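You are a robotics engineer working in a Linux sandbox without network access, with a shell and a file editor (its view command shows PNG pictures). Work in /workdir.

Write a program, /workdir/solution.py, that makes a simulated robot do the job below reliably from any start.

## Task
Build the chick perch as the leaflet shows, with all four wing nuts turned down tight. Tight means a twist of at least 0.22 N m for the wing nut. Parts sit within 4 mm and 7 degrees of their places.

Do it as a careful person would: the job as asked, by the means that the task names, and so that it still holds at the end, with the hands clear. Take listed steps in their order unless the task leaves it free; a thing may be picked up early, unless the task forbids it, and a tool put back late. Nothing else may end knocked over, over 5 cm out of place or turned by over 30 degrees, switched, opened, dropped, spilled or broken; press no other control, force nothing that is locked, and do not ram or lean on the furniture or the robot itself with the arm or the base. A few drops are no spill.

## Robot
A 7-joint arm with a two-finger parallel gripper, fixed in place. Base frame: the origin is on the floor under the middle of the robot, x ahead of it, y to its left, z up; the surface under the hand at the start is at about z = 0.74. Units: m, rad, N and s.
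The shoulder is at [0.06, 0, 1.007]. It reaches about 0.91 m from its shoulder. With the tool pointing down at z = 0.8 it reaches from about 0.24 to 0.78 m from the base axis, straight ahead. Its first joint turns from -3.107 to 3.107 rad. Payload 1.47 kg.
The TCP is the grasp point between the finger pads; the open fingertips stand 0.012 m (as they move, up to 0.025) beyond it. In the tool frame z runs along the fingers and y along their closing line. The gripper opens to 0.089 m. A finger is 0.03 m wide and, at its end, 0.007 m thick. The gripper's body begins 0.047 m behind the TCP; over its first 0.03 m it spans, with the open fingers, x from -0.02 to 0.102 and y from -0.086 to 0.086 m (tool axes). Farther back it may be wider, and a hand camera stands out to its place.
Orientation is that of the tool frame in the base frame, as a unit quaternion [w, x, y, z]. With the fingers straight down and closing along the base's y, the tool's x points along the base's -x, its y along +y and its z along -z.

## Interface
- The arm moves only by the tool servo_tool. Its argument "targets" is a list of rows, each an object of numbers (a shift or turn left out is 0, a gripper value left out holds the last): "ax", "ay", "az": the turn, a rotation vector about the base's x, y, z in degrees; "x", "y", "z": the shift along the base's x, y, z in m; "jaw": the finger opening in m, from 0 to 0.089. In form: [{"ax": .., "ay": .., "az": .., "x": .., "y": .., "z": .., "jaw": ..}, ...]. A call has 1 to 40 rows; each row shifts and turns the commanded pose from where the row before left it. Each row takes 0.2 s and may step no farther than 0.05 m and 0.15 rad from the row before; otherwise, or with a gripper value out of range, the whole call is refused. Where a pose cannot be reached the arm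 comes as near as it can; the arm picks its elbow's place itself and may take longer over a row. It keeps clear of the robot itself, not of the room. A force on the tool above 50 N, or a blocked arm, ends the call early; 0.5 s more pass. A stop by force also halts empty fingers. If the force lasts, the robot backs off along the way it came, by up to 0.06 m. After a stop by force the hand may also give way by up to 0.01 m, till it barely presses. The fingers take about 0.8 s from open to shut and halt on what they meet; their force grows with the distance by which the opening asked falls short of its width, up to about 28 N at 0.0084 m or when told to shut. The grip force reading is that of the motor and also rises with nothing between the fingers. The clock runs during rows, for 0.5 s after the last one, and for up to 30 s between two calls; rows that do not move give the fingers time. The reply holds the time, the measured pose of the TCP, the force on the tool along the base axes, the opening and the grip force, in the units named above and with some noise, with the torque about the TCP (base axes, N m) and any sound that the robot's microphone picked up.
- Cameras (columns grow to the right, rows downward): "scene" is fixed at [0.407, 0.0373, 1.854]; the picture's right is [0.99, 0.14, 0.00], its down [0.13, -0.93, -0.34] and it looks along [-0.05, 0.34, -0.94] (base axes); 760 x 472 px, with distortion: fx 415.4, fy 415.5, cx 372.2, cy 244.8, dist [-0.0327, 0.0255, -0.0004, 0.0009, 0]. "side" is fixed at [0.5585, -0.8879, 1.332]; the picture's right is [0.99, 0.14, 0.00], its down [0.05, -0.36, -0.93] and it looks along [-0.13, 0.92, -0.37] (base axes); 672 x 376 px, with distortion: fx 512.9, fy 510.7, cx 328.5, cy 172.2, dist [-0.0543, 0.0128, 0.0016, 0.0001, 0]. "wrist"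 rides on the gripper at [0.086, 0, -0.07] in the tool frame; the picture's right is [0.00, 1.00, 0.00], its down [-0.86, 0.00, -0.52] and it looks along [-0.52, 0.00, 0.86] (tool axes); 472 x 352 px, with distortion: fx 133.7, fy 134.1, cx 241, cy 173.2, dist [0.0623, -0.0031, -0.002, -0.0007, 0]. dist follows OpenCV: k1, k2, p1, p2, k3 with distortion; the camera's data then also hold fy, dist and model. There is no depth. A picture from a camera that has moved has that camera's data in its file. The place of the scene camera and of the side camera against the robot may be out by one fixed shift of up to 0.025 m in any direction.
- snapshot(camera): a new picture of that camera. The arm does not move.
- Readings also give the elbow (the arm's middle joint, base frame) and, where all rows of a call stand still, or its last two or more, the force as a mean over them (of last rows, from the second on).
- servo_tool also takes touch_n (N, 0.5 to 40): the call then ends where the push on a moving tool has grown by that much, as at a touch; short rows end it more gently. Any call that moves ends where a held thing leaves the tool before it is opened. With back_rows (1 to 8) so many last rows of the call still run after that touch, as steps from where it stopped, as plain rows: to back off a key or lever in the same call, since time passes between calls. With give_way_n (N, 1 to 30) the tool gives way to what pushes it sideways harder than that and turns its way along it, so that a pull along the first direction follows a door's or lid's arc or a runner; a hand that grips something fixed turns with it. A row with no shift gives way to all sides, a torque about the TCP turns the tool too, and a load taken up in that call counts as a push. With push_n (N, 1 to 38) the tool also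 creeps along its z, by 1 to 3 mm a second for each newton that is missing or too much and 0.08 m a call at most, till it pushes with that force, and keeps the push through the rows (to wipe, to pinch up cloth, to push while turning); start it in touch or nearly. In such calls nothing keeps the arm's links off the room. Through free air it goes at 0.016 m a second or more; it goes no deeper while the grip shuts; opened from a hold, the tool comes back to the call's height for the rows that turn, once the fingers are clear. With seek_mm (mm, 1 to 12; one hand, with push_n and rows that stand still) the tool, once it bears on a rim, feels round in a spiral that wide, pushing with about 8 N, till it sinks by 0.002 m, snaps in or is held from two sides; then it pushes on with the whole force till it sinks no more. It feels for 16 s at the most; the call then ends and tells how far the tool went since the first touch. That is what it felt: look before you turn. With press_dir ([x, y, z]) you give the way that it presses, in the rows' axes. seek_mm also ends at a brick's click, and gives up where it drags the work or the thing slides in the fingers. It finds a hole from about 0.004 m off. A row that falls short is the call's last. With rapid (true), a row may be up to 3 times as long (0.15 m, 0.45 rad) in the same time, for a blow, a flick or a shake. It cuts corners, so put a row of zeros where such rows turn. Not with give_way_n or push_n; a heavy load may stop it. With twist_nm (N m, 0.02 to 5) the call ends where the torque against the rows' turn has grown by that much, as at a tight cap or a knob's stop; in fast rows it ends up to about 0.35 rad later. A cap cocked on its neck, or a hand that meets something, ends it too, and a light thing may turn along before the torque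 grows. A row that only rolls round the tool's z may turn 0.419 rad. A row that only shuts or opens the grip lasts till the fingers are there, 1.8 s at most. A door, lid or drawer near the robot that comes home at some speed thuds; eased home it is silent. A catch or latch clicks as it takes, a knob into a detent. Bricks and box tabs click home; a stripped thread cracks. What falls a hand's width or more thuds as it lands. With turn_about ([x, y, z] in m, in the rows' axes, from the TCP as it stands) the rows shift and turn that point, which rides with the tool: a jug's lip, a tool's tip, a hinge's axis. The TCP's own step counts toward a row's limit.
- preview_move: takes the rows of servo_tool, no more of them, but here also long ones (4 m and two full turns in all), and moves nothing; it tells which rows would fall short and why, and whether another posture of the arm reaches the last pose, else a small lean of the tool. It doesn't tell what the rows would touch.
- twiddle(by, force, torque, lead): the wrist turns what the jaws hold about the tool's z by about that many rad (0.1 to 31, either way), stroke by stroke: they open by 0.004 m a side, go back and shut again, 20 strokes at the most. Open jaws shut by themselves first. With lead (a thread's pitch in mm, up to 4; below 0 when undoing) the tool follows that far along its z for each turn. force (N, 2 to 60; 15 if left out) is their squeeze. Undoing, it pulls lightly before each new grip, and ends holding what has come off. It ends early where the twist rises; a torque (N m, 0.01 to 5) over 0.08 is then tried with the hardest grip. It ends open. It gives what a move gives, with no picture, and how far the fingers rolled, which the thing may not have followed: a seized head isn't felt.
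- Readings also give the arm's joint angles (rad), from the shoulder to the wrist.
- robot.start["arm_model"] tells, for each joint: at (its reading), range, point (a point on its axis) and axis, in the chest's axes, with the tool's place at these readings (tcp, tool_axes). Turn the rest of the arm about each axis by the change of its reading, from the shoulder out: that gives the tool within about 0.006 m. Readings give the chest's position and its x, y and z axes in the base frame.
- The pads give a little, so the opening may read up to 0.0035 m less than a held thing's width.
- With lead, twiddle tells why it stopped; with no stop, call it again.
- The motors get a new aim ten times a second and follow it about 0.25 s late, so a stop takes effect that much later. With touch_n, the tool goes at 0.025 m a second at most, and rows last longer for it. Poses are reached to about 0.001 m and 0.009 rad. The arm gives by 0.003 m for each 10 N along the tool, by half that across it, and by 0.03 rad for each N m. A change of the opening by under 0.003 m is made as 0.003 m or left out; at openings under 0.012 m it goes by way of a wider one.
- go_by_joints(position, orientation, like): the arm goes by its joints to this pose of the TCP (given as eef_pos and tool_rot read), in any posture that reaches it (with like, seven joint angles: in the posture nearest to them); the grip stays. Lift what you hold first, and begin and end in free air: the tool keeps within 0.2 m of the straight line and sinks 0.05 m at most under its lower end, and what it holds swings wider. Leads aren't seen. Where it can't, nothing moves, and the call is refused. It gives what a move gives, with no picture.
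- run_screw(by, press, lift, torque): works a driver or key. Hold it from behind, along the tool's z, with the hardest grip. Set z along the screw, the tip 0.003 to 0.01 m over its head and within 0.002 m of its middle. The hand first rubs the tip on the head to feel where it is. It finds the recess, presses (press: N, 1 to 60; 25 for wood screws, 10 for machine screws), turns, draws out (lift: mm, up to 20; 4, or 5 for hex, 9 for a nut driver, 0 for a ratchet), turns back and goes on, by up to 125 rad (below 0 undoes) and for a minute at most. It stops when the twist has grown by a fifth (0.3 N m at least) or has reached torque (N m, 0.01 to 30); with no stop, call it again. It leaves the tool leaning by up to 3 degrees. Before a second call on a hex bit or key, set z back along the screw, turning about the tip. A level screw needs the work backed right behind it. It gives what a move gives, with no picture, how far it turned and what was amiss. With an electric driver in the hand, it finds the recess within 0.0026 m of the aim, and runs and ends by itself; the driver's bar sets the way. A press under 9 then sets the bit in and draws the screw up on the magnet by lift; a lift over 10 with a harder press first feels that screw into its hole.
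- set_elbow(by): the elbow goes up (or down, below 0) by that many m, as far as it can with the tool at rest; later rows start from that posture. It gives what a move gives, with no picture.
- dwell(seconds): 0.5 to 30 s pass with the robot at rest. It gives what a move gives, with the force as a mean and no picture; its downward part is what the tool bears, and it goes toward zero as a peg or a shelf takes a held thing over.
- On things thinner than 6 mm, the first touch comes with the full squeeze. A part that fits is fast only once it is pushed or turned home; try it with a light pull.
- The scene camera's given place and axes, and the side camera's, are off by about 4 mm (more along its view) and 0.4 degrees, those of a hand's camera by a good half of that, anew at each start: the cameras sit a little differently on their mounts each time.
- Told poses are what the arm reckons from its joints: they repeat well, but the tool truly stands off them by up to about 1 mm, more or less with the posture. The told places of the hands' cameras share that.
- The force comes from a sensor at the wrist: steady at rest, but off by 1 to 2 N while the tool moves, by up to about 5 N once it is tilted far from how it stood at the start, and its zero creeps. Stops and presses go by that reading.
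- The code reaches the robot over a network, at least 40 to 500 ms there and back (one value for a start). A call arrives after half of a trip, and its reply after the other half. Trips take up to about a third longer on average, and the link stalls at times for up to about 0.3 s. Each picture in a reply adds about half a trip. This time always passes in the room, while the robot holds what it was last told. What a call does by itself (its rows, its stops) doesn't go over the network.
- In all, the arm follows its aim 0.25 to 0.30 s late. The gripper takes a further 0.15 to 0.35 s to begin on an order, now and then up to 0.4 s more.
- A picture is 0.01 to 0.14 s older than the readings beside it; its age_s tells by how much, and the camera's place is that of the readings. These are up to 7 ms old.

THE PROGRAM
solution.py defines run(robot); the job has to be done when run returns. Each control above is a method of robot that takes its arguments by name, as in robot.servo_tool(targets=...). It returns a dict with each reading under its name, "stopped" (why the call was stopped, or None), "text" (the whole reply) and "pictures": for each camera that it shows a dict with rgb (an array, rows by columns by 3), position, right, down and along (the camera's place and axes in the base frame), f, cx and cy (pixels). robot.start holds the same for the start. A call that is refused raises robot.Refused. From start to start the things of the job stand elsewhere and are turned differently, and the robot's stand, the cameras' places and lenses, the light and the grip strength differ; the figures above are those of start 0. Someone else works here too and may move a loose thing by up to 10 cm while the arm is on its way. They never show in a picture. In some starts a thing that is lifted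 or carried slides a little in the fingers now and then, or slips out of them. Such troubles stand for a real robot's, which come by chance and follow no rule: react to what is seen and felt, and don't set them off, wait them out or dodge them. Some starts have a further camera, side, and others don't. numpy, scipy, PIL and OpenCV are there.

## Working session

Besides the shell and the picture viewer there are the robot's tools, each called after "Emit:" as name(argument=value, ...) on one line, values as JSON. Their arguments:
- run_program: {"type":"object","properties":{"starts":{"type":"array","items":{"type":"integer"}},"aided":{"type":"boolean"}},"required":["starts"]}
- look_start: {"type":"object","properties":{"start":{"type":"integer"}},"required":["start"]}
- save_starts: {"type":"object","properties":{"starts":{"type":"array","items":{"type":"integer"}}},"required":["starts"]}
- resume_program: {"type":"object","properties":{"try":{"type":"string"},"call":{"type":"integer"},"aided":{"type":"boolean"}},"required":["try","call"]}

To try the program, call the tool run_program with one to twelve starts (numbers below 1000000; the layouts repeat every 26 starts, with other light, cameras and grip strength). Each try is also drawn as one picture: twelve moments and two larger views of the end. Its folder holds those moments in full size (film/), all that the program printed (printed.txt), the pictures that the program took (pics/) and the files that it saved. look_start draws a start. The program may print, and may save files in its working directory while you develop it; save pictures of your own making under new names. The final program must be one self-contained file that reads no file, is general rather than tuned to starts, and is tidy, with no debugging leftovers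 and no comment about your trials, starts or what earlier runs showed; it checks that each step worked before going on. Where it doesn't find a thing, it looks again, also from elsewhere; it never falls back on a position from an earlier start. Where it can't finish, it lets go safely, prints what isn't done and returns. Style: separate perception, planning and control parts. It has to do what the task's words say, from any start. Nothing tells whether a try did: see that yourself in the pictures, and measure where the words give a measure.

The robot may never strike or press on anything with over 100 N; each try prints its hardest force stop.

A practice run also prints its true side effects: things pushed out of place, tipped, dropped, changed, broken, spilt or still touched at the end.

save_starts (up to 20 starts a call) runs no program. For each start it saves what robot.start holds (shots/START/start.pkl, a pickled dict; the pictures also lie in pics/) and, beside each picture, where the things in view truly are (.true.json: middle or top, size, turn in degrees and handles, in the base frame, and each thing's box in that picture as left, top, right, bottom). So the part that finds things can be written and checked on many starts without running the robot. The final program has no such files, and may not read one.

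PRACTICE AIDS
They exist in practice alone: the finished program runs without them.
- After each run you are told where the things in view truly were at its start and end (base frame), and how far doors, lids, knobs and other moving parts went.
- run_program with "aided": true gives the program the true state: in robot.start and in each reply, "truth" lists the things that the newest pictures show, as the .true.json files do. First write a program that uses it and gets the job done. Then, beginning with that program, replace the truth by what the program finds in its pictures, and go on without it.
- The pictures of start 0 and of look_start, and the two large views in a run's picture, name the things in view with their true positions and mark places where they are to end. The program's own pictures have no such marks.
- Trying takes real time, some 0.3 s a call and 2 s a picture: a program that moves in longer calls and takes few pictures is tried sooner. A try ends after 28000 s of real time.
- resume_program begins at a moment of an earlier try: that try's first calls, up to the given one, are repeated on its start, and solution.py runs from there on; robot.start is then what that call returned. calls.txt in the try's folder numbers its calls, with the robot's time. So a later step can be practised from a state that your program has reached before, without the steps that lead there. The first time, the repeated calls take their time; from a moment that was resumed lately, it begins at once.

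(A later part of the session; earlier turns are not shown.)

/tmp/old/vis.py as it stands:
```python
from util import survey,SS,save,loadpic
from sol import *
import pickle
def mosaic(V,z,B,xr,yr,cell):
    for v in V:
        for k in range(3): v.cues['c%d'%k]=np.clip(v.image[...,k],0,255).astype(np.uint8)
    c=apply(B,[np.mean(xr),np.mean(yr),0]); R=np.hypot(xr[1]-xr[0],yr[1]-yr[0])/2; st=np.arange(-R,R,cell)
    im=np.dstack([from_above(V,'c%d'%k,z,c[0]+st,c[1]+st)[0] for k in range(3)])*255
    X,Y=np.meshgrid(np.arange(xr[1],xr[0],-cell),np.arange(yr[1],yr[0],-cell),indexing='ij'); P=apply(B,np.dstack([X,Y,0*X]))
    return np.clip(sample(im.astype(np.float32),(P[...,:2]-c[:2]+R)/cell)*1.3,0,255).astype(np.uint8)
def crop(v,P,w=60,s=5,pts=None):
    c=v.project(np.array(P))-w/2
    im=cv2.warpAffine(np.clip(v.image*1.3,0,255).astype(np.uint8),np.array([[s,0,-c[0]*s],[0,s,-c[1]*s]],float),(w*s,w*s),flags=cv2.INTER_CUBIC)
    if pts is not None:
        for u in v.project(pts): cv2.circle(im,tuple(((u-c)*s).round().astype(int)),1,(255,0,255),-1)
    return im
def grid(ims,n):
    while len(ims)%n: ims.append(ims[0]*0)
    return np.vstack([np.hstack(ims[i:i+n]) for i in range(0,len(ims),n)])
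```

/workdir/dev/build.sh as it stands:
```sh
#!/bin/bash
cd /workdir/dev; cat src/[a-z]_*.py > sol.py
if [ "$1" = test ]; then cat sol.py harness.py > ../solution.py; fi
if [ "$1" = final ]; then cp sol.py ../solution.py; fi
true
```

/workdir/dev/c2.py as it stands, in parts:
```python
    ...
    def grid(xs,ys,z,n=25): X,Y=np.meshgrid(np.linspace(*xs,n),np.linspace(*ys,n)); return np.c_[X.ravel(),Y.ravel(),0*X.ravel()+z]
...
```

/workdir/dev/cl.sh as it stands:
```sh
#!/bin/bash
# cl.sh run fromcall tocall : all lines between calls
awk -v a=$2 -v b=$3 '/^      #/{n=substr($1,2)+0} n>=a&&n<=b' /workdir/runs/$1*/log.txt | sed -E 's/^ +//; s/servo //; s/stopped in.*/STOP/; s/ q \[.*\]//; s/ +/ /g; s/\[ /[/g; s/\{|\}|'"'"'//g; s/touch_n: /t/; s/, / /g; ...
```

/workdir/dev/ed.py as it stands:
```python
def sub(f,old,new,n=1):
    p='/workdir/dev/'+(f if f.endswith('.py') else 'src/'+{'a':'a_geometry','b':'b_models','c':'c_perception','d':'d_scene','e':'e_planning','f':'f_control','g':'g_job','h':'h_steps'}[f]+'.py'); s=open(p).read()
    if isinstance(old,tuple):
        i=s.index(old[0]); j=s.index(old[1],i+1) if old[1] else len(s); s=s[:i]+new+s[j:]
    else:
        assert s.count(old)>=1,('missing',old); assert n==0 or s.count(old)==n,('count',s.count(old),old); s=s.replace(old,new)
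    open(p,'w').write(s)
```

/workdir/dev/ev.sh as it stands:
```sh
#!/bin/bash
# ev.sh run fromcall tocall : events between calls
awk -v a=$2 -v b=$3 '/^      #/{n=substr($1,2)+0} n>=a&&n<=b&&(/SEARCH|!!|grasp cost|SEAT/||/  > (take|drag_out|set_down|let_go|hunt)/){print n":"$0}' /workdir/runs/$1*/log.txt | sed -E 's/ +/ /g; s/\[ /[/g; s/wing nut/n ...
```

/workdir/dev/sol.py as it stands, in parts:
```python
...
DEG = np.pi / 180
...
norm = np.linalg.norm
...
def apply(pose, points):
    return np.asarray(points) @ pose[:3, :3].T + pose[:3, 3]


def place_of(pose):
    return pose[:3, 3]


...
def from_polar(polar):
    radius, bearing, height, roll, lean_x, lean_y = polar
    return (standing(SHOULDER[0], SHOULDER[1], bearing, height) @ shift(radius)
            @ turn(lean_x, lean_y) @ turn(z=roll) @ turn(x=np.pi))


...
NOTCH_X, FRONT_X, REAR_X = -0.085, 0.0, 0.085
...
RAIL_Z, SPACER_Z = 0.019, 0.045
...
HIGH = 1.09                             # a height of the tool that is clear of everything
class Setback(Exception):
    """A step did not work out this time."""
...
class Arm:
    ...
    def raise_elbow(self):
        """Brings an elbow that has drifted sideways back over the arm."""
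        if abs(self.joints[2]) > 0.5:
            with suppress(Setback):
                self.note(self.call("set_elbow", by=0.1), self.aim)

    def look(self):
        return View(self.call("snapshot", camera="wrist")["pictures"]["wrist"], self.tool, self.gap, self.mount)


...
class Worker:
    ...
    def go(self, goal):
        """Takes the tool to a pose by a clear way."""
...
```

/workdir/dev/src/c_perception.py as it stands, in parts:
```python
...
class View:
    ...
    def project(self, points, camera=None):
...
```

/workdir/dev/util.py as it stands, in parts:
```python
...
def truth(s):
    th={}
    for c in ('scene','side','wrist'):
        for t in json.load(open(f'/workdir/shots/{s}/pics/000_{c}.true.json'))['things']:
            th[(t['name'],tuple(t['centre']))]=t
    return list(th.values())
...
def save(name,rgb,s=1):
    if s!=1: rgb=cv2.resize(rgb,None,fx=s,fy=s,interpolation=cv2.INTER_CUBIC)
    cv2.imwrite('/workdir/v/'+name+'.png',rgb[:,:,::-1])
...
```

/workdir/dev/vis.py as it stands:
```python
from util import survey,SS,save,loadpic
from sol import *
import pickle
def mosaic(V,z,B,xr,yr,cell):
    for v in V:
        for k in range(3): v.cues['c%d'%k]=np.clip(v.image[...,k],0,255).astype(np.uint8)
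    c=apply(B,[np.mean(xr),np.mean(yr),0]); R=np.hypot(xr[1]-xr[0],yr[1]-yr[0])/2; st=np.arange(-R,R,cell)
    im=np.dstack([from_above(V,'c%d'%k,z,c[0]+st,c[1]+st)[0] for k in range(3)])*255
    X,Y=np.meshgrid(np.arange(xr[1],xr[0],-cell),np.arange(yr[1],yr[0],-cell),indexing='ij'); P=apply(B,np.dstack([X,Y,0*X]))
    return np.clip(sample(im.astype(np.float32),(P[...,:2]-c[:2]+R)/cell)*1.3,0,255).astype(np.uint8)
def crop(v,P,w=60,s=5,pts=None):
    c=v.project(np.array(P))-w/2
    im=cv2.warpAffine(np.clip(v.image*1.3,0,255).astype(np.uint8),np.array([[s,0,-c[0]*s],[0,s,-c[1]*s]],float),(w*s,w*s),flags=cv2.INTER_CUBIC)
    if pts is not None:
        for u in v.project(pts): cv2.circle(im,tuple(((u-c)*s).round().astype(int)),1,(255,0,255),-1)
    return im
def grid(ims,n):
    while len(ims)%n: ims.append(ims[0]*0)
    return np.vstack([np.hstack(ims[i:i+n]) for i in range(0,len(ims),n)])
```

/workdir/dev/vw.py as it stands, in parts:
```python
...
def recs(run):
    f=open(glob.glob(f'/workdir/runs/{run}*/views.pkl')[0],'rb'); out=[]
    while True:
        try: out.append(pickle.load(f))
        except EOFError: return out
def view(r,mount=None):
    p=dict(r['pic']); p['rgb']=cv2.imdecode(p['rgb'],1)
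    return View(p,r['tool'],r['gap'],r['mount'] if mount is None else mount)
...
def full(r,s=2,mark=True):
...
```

```bash
cd /workdir/dev; cat > /tmp/e1.py <<'E'
import sys; sys.path.insert(0,'/workdir/dev')
from ed import sub
sub('g','''    def go(self, goal):
        """Takes the tool to a pose by a clear way."""''','''    def go(self, goal, roughly=False):
        """Takes the tool to a pose by a clear way; roughly means that as near as the arm gets will do."""''')
sub('g','''                break
            arm.raise_elbow()''','''                raise Setback("the arm has met something")
            arm.raise_elbow()''')
sub('g','''        raise Setback("the arm does not get to its goal")''','''        if not roughly:
            raise Setback("the arm does not get to its goal")''')
sub('g','''            self.go(tool)
        return self.arm.look()''','''            self.go(tool, roughly=True)
        return self.arm.look()''')
sub('g',"self.go(from_polar([radius, bearing, HIGH, 0, 0, -30 * DEG]))","self.go(from_polar([radius, bearing, HIGH, 0, 0, -30 * DEG]), roughly=True)")
E
python3 /tmp/e1.py; ./build.sh; grep -n "> plug" /workdir/runs/033_start223/log.txt; ./cl.sh 033_start223 646 690 | cut -c1-135; ./ev.sh 033_start223 700 1000
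```

```text
1077:  > plug cup   t=1543
1119:  > plug mirror   t=1586
1269:  > plug mirror   t=1815
1437:  > plug mirror   t=2061
2452:  > plug mirror   t=3766
#646 1 [0 0 0 0] [0.028] -> [659.6 158.2 887.4] F [-0.4 -0.02 0.28] T [-0.03 -0.01 -0.02] g 0.0284 
#647 14 [41.1 10.4 -5.1 29. ] -> [701.1 168.7 882.7] F [-0.15 0.04 0.12] T [-0.05 -0.01 -0.01] g 0.0284 
view 165 #648
fit mirror 2 score 0.69 moved [-0.6 0 0 ] [0 0 0.6] err[0 -1.4 0.2] yaw0.6 tilt0
fit mirror 1 score 0.61 moved [-0.1 -0.1 -0.1] [0 0 0] err[0.1 -1.6 0.1] yaw0.6 tilt0
#649 2 [-0.5 -0.4 0 0.6] -> [700.1 168.4 882.9] F [0.0 0.3 0.2] T [-0.07 0.02 -0.01] g 0.0284 
#650 11 [0 0 -32.9 0 ] t4 -> [700.5 168.4 849.3] F [-0.4 -0.2 0.2] T [0.0 -0.04 -0.01] g 0.0284 
#651 1 [0 0 0 0] [0.0] -> [700.4 168.5 849.3] F [-0.43 -0.17 0.23] T [0.01 -0.02 -0.01] g 0.012 
#652 6 [0 0 25. 0] t8 -> [700.6 168.5 875.7] F [-0.3 0.1 -0.6] T [-0.03 -0.02 -0.02] g 0.012 
> present stained rail t=1608
#653 27 [-343.6 325.2 133.6 -90.5] -> [356.2 493. 1008.6] F [-0.58 -0.17 -0.49] T [-0.04 -0.06 -0.01] g 0.012 
#654 set_e 0 [0 0 0 0] by: 0.1 -> [357. 493.4 1008.6] F [-0.4 -0.2 0.1] T [0.01 -0.04 -0.01] g 0.012 
view 166 #655
fit mirror 1 score 0.95 moved [0.1 0 0.7] [0 0 0] err[-0.2 0.6 0.2] yaw0.3 tilt0
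fit base 1 score 0.91 moved [0.6 -0.2 0.1] [0 0 -0.1] 
fit stained rail 1 score 0.91 moved [-0.2 0.3 0 ] [0 0 0] err[3.2 -2.9 0.7] yaw0.1 tilt0
#656 7 [36. -35.8 -28.6 0 ] -> [392.6 457.5 979.6] F [-0.16 -0.09 -0.37] T [0.0 0.0 -0.01] g 0.012 
#657 set_e 0 [0 0 0 0] by: 0.1 -> [392.6 457.5 979.7] F [-0.2 -0.1 -0.3] T [-0.01 -0.01 -0.01] g 0.012 
view 167 #658
fit mirror 1 score 0.96 moved [0.1 0 -1.6] [0 -0.6 0 ] err[-0.8 1. -1.2] yaw0.3 tilt0
fit base 2 score 0.91 moved [-0.2 0.1 -0.1] [0 0 0] 
fit stained rail 2 score 0.93 moved [0 0 0] [0 0 0] err[3.1 -2.8 0.6] yaw0.1 tilt0
> work_in t=1619
#659 2 [-0.2 0.2 0 0 ] -> [392.6 457.7 979.6] F [-0.3 0.1 -0.1] T [-0.04 -0.01 -0.02] g 0.012 
#660 13 [0 0 -25. 0] t4 -> [392.8 458. 973.2] F [-0.3 -0.1 0.7] T [-0.02 -0.03 -0.01] g 0.012 STOP
#661 18 [0 0 -17.6 0 ] t6 -> [392.9 458.1 973.2] F [-0.3 -0.1 0.7] T [-0.02 0.0 -0.01] g 0.012 STOP
#662 6 [-0.1 0 3. 0 ] -> [392.7 458.1 976. ] F [-0.24 -0.22 -0.12] T [-0.01 0.0 -0.01] g 0.012 
#663 2 [0.4 0 0 0 ] -> [392.7 458.1 976.1] F [-0.3 -0.3 -0.1] T [0.01 0.0 -0.02] g 0.012 
#664 11 [0 0 -20.6 0 ] t4 -> [393.1 458.4 973.4] F [-0.3 -0.1 0.6] T [-0.01 0.0 -0.01] g 0.012 STOP
#665 6 [-1.4 0 3. 0 ] -> [391.6 458.6 976.1] F [-0.13 -0.26 -0.36] T [0.01 0.02 -0.02] g 0.012 
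#666 2 [0.4 0 0 0 ] -> [391.7 458.6 976.1] F [-0.1 -0.3 -0.5] T [0.02 0.03 -0.02] g 0.012 
#667 11 [0 0 -20.8 0 ] t4 -> [392.4 458. 973.2] F [0.0 -0.3 0.7] T [0.0 0.03 -0.01] g 0.012 STOP
#668 6 [0.4 1. 3. 0 ] -> [392.1 458.2 975.8] F [-0.23 0.06 -0.2] T [-0.03 -0.01 -0.01] g 0.012 
#669 2 [0 0.3 0 0 ] -> [391.7 459.2 975.9] F [-0.2 0.0 0.1] T [-0.02 0.0 -0.01] g 0.012 
#670 2 [0.4 0 0 0 ] -> [392.5 459.7 975.8] F [-0.4 -0.2 -0.1] T [0.0 -0.01 -0.02] g 0.012 
#671 11 [0 0 -20.6 0 ] t4 -> [392.6 459.8 973.2] F [-0.5 -0.2 0.6] T [-0.01 -0.03 -0.01] g 0.012 STOP
#672 6 [0.7 -1.2 3. 0 ] -> [393.5 457.6 976. ] F [-0.4 -0.14 -0.28] T [-0.01 -0.01 -0.02] g 0.012 
#673 2 [0.4 0 0 0 ] -> [393.5 457.7 975.9] F [-0.4 -0.1 -0.3] T [-0.01 -0.01 -0.01] g 0.012 
#674 11 [0 0 -20.6 0 ] t4 -> [393.7 458.2 973.5] F [-0.5 -0.2 0.7] T [-0.01 -0.02 -0.01] g 0.012 STOP
#675 6 [-1.4 -1.1 3. 0 ] -> [392.8 457.3 976.1] F [-0.18 0.11 -0.43] T [-0.05 0.0 -0.01] g 0.012 
#676 2 [0.4 0 0 0 ] -> [392.8 457.3 976.1] F [-0.1 0.2 -0.4] T [-0.06 0.02 -0.02] g 0.012 
#677 11 [0 0 -20.9 0 ] t4 -> [393.1 457.5 973.1] F [-0.2 0.1 0.4] T [0.03 0.0 -0.01] g 0.012 STOP
#678 6 [-1.4 0 3. 0 ] -> [392.1 456.7 975.5] F [-0.33 0.08 -0.28] T [-0.03 -0.01 -0.02] g 0.012 
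#679 2 [-0.3 0 0 0 ] -> [390.7 457.1 975.8] F [0.0 0.1 -0.1] T [-0.03 0.05 -0.01] g 0.012 
#680 2 [0.4 0 0 0 ] -> [390.7 457.1 975.8] F [0.0 -0.1 0.0] T [-0.02 0.04 -0.02] g 0.012 
#681 2 [0.3 0 0 0 ] -> [392. 456.8 975.6] F [-0.1 0.0 -0.4] T [-0.01 0.03 -0.01] g 0.012 
#682 11 [0 0 -20.5 0 ] t4 -> [392.2 457.1 973.2] F [-0.3 0.0 0.6] T [-0.04 0.01 -0.01] g 0.012 STOP
#683 6 [-0.4 2. 3. 0 ] -> [391.1 458.6 975.8] F [-0.45 -0.33 -0.51] T [0.03 -0.03 -0.01] g 0.012 
#684 2 [0.4 0 0 0 ] -> [392. 459.2 975.8] F [-0.3 -0.4 -0.3] T [0.04 -0.01 -0.01] g 0.012 
#685 11 [0 0 -20.6 0 ] t4 -> [392.2 459.3 973.1] F [-0.1 -0.2 0.1] T [0.01 -0.03 -0.01] g 0.012 STOP
#686 6 [1.7 0 3. 0 ] -> [393.1 458.6 975.6] F [-0.15 -0.05 -0.1] T [-0.01 0.01 -0.02] g 0.012 
#687 2 [0.4 0 0 0 ] -> [394. 458.9 975.5] F [-0.4 -0.2 -0.2] T [0.01 -0.01 -0.01] g 0.012 
#688 11 [0 0 -20.5 0 ] t4 -> [394.1 459.3 973.4] F [0.0 -0.2 0.3] T [0.04 0.01 -0.01] g 0.012 STOP
#689 6 [-0.4 -2.1 3. 0 ] -> [393.4 457.1 975.8] F [-0.1 -0.19 -0.45] T [-0.01 0.04 -0.01] g 0.012 
#690 2 [0.4 0 0 0 ] -> [393.4 457.1 975.7] F [-0.1 -0.1 -0.5] T [0.0 0.03 -0.01] g 0.012 
759:!! SETBACK the mirror does not go in
760: > set_down t=1793
764: > let_go t=1803
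769: grasp cost 0.0 open 28 lean 0
770: grasp cost 0.0 open 28 lean 0
770: > take mirror t=1820
903:!! SETBACK the mirror does not go in
904: > set_down t=2038
909: > let_go t=2049
914: grasp cost 0.0 open 28 lean 0
915: > hunt mirror t=2066
925: SEARCH mirror 0.33 at [480.1 120.4 769.1] lean 93 err[1.1 -0.6 1.1] yaw-2.1 tilt90
935: SEARCH mirror 0.20 at [481.1 116.7 771.6] lean 94 err[2.1 -4.3 3.6] yaw-68.6 tilt90
945: SEARCH mirror 0.27 at [480.3 120.1 767.9] lean 90 err[1.3 -0.9 -0.1] yaw87.7 tilt90
955: SEARCH mirror 0.16 at [467.4 142.3 767.8] lean 82 err[-11.6 21.3 -0.2] yaw-74.5 tilt90
965: SEARCH mirror 0.24 at [480.5 120.4 767.6] lean 90 err[1.5 -0.6 -0.4] yaw-87.6 tilt90
975: SEARCH mirror 0.14 at [482. 115. 768.8] lean 90 err[3. -6. 0.8] yaw-82.8 tilt90
985: SEARCH mirror 0.27 at [480.4 120.2 767.8] lean 90 err[1.4 -0.8 -0.2] yaw-36.9 tilt90
995: SEARCH mirror 0.02 at [689.4 179. 786.1] lean 90 notruth
```

```bash
cd /workdir/dev; grep -E "stained rail.*err" /workdir/runs/033_start223/log.txt | sed -E 's/ +/ /g' | tail -24 | cut -c1-150 | head -18; python3 - <<'E'
from vw import *
R=recs('033_start223'); ims=[]
for i in (166,167):
    r=R[i]; v=view(r); p=[p for n,p,l in r['things'] if n=='stained rail']; p=max(p,key=lambda p:p[2,3]); u=v.project(apply(p,[0,0,RAIL_Z])).round().astype(int)
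    for mark in (0,1):
        im=full(r,6,mark); ims.append(im[max(0,u[1]*6-200):max(0,u[1]*6-200)+400,u[0]*6-300:u[0]*6+300])
save('a',grid(ims,2))
E
```

```text
 fit stained rail 36 score 0.88 moved [ 0.5 -1.1 0.3] [-0. 0. -0.] err[0.7 0.2 0.8] yaw0.2 tilt0
 fit stained rail 36 score 0.86 moved [-2.5 0.7 0.3] [-0. 0. 0.8] err[0.3 0.3 0.8] yaw-0.2 tilt0
 fit stained rail 1 score 0.96 moved [-0.1 0.1 -0.1] [ 0. -0. 0.1] err[0.7 0.4 0.7] yaw0.3 tilt0
 fit stained rail 2 score 0.93 moved [ 0. -0.3 -0.3] [-0. -0. -0.1] err[0.9 0.2 0.4] yaw0.2 tilt0
 fit stained rail 1 score 0.91 moved [ 0.2 -0.1 -0.1] [ 0. -0. 0.] err[1. 0.1 0.3] yaw0.2 tilt0
 fit stained rail 1 score 0.67 moved [ 0.7 0. -0. ] [ 0. -0.2 -0.2] err[ 0.8 -0.2 0.6] yaw-0.2 tilt0
 fit stained rail 1 score 0.68 moved [-0.1 0.3 0. ] [-0. -0.1 -0. ] err[ 0.3 -0.2 0.3] yaw-0.2 tilt0
 SEAT stained rail score 0.74 at [330.7 398.9 832.3] lean 0 off [ 1.1 -0.3 -0.3] 1 err[ 1.7 -1.1 0.3] yaw-0.0 tilt0
 fit stained rail 1 score 0.92 moved [-0.5 -0. -0.1] [0. 0. 0.7] err[0.1 0.1 0.7] yaw-0.3 tilt0
 fit stained rail 2 score 0.87 moved [ 0.6 -0.7 -0.3] [-0. 0. 0.1] err[ 0.9 -0.1 0.4] yaw-0.2 tilt0
 fit stained rail 1 score 0.86 moved [ 0.1 -0.1 -0.2] [ 0. -0. 0.] err[ 1. -0.1 0.2] yaw-0.2 tilt0
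 fit stained rail 1 score 0.61 moved [0.7 0.7 0.7] [-0. -0.4 -0.2] err[ 0.1 -0.5 0.7] yaw-0.0 tilt0
 fit stained rail 1 score 0.76 moved [-0.6 -0.1 -0.5] [0. 0. 0.1] err[ 0.4 -0.6 0.5] yaw-0.1 tilt1
 SEAT stained rail score 0.73 at [391.4 458.9 876.8] lean 0 off [ 1.4 -0.4 -0.9] 1 err[ 2.4 -2.1 -0.2] yaw0.0 tilt0
 fit stained rail 1 score 0.68 moved [-0.4 -0.2 -0. ] [ 0. -0. 0.1] err[ 1.8 -1.6 0.7] yaw0.2 tilt0
 fit stained rail 2 score 0.66 moved [ 1.3 0.2 -0. ] [ 0. 0. -0.1] err[ 0.8 -0.8 0.5] yaw0.1 tilt0
 fit stained rail 1 score 0.91 moved [-0.2 0.3 0. ] [-0. -0. 0.] err[ 3.2 -2.9 0.7] yaw0.1 tilt0
 fit stained rail 2 score 0.93 moved [-0. -0. -0.] [ 0. -0. -0.] err[ 3.1 -2.8 0.6] yaw0.1 tilt0
```

View /workdir/v/a.png

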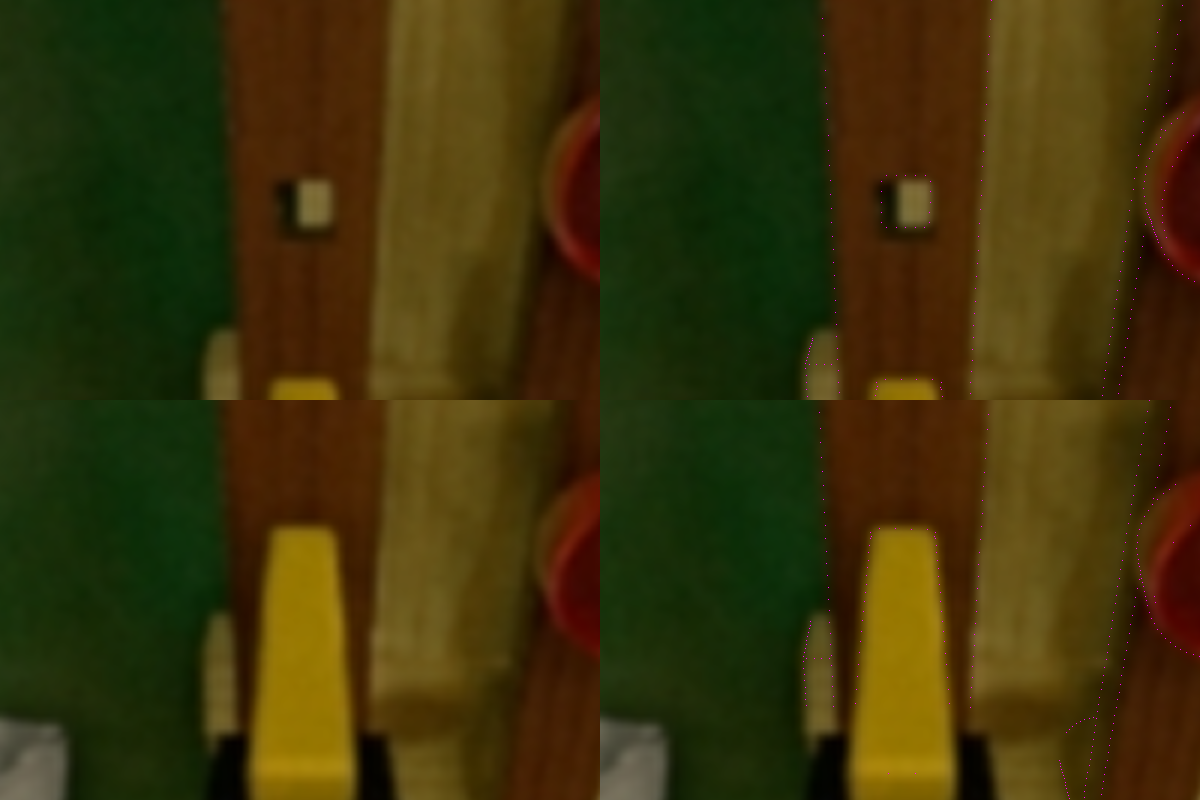

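```bash
cd /workdir/dev; cat > d17.py <<'E'
from vw import *
import os
out=[]
for d in sorted(glob.glob('/workdir/runs/0[23]*')):
    run=os.path.basename(d)
    if int(run[:3]) not in (26,27,28,30,33) or not os.path.exists(d+'/views.pkl'): continue
    R=recs(run); row=run
    for name,x in (('cup',FRONT_X),('mirror',REAR_X)):
        idx=[i for i in range(2,len(R)) if not R[i]['held'] and R[i-1]['held'] and R[i-1]['held'][0]==name and R[i-2]['held']]
        if not idx: continue
        i=idx[-1]; T=R[i]['things']; B=[p for n,p,l in T if n=='base'][0]; p=[p for n,p,l in T if n==name][0]
        nom=apply(B,[x,0,0]); rail=min((p for n,p,l in T if n=='stained rail'),key=lambda p:norm((place_of(p)-nom)[:2]))
        a=(B[:3,:3].T@(place_of(p)-place_of(rail)))[:2]*1e3; b=(B[:3,:3].T@(place_of(p)-nom))[:2]*1e3
        row+='  %s est[%4.1f %4.1f] nom[%4.1f %4.1f]'%(name[:3],*a,*b); out.append((run,name,R[i-2],R[i-1],R[i]))
    print(row)
pickle.dump(out,open('plugs.pkl','wb'))
E
OMP_NUM_THREADS=1 python3 d17.py
```

```text
026_start133  cup est[ 0.1  0.1] nom[ 0.7 -0.1]  mir est[-0.2  1.4] nom[-0.3  0.2]
026_start143  cup est[ 0.1  0.9] nom[ 0.2  0.8]  mir est[ 0.5  2.9] nom[ 0.5  2.0]
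026_start156  cup est[-0.4  1.1] nom[-0.1  1.3]  mir est[-0.0  0.8] nom[-0.2  0.7]
026_start157  cup est[-0.5  0.1] nom[-0.2 -0.5]  mir est[-0.6  2.0] nom[ 0.0  1.9]
027_start160
027_start161
027_start162
027_start163
028_start164  cup est[ 0.2  0.2] nom[-0.1  1.2]  mir est[ 0.5 -0.1] nom[ 1.3 -1.2]
028_start165  cup est[ 0.2  0.6] nom[ 0.2  1.4]  mir est[-0.6 -1.5] nom[-0.0 -0.3]
028_start166
028_start167
028_start168
028_start169
030_start167  cup est[ 0.1  0.3] nom[ 0.6 -1.3]  mir est[ 0.5  0.9] nom[ 0.0  1.8]
030_start168
030_start169  cup est[-0.2  0.8] nom[-0.3  0.3]  mir est[ 0.3  2.4] nom[-0.2  2.3]
030_start179  cup est[ 0.1  0.9] nom[ 0.5  1.4]  mir est[-0.4  2.6] nom[-0.8  1.1]
030_start182  cup est[ 0.2  0.2] nom[ 0.0  0.6]  mir est[-0.2  1.4] nom[-0.2  1.4]
030_start183  cup est[ 0.5 -0.1] nom[ 0.6 -0.9]  mir est[ 0.1  3.2] nom[ 0.2  2.6]
030_start196
030_start198  cup est[-0.0  0.8] nom[ 0.6  0.9]  mir est[-0.8  1.6] nom[-0.8  0.7]
033_start196  cup est[ 0.4 -0.1] nom[ 0.4  0.0]  mir est[ 0.3  3.9] nom[ 0.1  2.7]
033_start210  cup est[ 0.1 -0.5] nom[ 0.6 -0.9]  mir est[-0.6  2.8] nom[-0.8  1.8]
033_start211  cup est[-1.2  0.5] nom[-0.9  0.4]  mir est[-0.5  1.4] nom[-0.2  2.5]
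033_start212  cup est[-1.9  1.9] nom[-2.4  2.2]  mir est[-0.5  1.9] nom[-1.2  2.3]
033_start213  cup est[ 0.5  0.3] nom[ 0.4  0.2]  mir est[-0.2  2.1] nom[-1.0  1.3]
033_start214  cup est[ 0.3 -0.2] nom[ 0.3 -0.6]  mir est[ 0.2  1.9] nom[-1.2  2.3]
033_start223  cup est[ 0.5  0.9] nom[ 1.1  0.8]  mir est[-0.1  1.1] nom[ 0.8 -0.0]
033_start229  cup est[-0.4  1.0] nom[ 0.1  1.6]  mir est[ 0.2  2.6] nom[-0.2  3.0]
033_start230
033_start233  cup est[ 0.6  0.4] nom[ 0.4  0.3]  mir est[-0.0  1.4] nom[-0.8  1.9]
```

```bash
cd /workdir/dev; python3 - <<'E'
from util import truth
for t in truth(4):
    if t['name'] in ('small mirror','treat cup'): print(t)
E
for r in 033_start196 033_start210 033_start229 033_start213; do echo $r; awk '/> plug mirror/{on=1} on' /workdir/runs/$r/log.txt | grep -E "fit (mirror|stained)|SEAT" | sed -E 's/ +/ /g' | cut -c1-110; done; grep -n -i "mirror" /workdir/dev/*.md /workdir/*.md 2>/dev/null | head
```

```text
{'name': 'treat cup', 'centre': [0.615, -0.25, 0.784], 'size': [0.046, 0.046, 0.043], 'yaw': -90.0, 'tilt': 0, 'foot_top_z': [0.763, 0.806], 'box': [198, 188, 215, 204]}
{'name': 'small mirror', 'centre': [0.615, -0.325, 0.806], 'size': [0.056, 0.012, 0.087], 'yaw': 0.0, 'tilt': 0, 'foot_top_z': [0.763, 0.85], 'box': [169, 185, 188, 205]}
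033_start196
 fit mirror 1 score 0.87 moved [-0.3 -0.1 -0. ] [ 0. -0. 5.] err[-0.8 -0.5 0.3] yaw0.0 tilt0
 fit mirror 2 score 0.77 moved [-1.1 0. 0. ] [-0. -0. 0.3] err[-1.6 -1.2 0.4] yaw0.3 tilt0
 fit mirror 1 score 0.75 moved [-0.1 -0. -0. ] [-0. -0. 0.] err[-1.6 -1.3 0.4] yaw0.3 tilt0
 fit mirror 1 score 0.51 moved [-0. 0.1 -1.5] [ 0. 0.2 -0. ] err[-1.5 0.8 -1.6] yaw0.1 tilt0
 fit stained rail 1 score 0.82 moved [0.7 0.1 0. ] [-0. 0. 0.2] err[ 1.1 -2. 0.1] yaw0.2 tilt0
 fit mirror 1 score 0.21 moved [0. 0.1 0.5] [ 0. -0.1 -0. ] err[-1.4 0.9 -1.6] yaw0.1 tilt0
 fit stained rail 2 score 0.89 moved [-0. 0.1 0. ] [-0. -0. -0.1] err[ 0.7 -1.8 0.1] yaw0.1 tilt0
 SEAT mirror score 0.91 at [351.6 491.7 913.8] lean 0 off [-1.1 0.6 0.2] 1 err[-0.4 -1.3 0.8] yaw-0.1 tilt0
033_start210
 fit mirror 1 score 1.00 moved [-0.2 -0. -0.1] [-0. -0. 5.5] err[0.1 1.8 0.4] yaw0.5 tilt0
 fit mirror 2 score 0.79 moved [-0.1 -0.1 -0. ] [-0. 0. -0.1] err[0.1 1.7 0.4] yaw0.4 tilt0
 fit mirror 1 score 0.68 moved [-0.2 -0.1 0. ] [ 0. -0. -0.] err[0. 1.5 0.4] yaw0.4 tilt0
 fit mirror 1 score 0.64 moved [0.1 0.1 0.1] [ 0. -0.7 -0. ] err[-1.5 2.1 -0.5] yaw-0.1 tilt1
 fit stained rail 1 score 0.89 moved [ 1. -0.9 0. ] [ 0. -0. -0.2] err[0.1 1.6 0.2] yaw-0.3 tilt0
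 fit mirror 1 score 0.87 moved [ 0.1 0. -0.8] [ 0. -0.5 -0. ] err[-2. 2.6 -0.3] yaw-0.2 tilt1
 fit stained rail 2 score 0.91 moved [0.1 0.4 0.1] [-0. -0. 0.] err[ 0.4 1.3 -0.4] yaw-0.4 tilt0
 SEAT mirror score 0.95 at [353.2 498.2 912.6] lean 0 off [-1.2 -0.1 -0.4] 1 err[-0.8 2.2 -0.4] yaw-0.2 tilt0
033_start229
 fit mirror 1 score 0.98 moved [-0.7 -0.2 -0.1] [ 0. -0. -5.] err[ 0.9 -1. -0.5] yaw0.0 tilt0
 fit mirror 2 score 0.75 moved [ 0.1 0.1 -0.1] [-0. 0. -0.1] err[ 0.9 -0.9 -0.7] yaw-0.1 tilt0
 fit mirror 1 score 0.63 moved [ 0. 0.1 -0. ] [-0. 0. -0.] err[ 0.9 -0.8 -0.7] yaw-0.1 tilt0
 fit mirror 1 score 0.94 moved [ 0.2 -0. -0.1] [-0. -1.5 0. ] err[ 0.8 0.7 -1.3] yaw-0.0 tilt0
 fit stained rail 1 score 0.88 moved [-0.2 -0.7 0. ] [ 0. -0. -0.] err[ 1.8 -0.2 -0.4] yaw-0.2 tilt0
 fit mirror 1 score 0.96 moved [ 0.1 -0.2 0. ] [-0. -0.6 0. ] err[ 0.4 0.6 -1. ] yaw-0.0 tilt1
 fit stained rail 2 score 0.88 moved [-0.1 0.1 -0. ] [-0. 0. 0.] err[ 1.7 0. -0.3] yaw-0.2 tilt0
 SEAT mirror score 0.88 at [390.1 459.7 911.7] lean 0 off [-0.5 0.7 -1.5] 1 err[ 1.1 -0.3 -1.3] yaw-0.1 tilt0
033_start213
 fit mirror 1 score 0.96 moved [ 0.4 -0.1 -0. ] [0. 0. 0.1] err[-0.7 -0.3 0.1] yaw0.1 tilt0
 fit mirror 2 score 0.74 moved [-0.5 -0. -0. ] [-0. -0. 0.1] err[-1.2 -0.3 0.1] yaw0.2 tilt0
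 fit mirror 1 score 0.66 moved [-0.1 0.1 0. ] [-0. -0. 0.] err[-1.3 -0.2 0.1] yaw0.2 tilt0
 fit mirror 1 score 0.52 moved [-0.1 0.2 -1.7] [ 0. 1.1 -0. ] err[-0.4 0.5 4.3] yaw0.2 tilt1
 fit stained rail 1 score 0.83 moved [-0.4 0.6 -0. ] [-0. 0. 0.] err[-0.5 -1.2 0.6] yaw0.1 tilt0
 fit mirror 1 score 0.22 moved [-0. 0.1 -0.5] [ 0. 0.4 -0. ] err[-0.6 -0. 4.6] yaw-0.2 tilt2
 fit stained rail 2 score 0.88 moved [ 0. 0. -0.1] [-0. -0. 0.] err[-0.5 -1.2 0.6] yaw0.2 tilt0
 SEAT mirror score 0.92 at [546.7 149.5 913.3] lean 0 off [-0.8 0.7 -0.8] 1 err[-1.3 -0.5 0.3] yaw-0.4 tilt0
```

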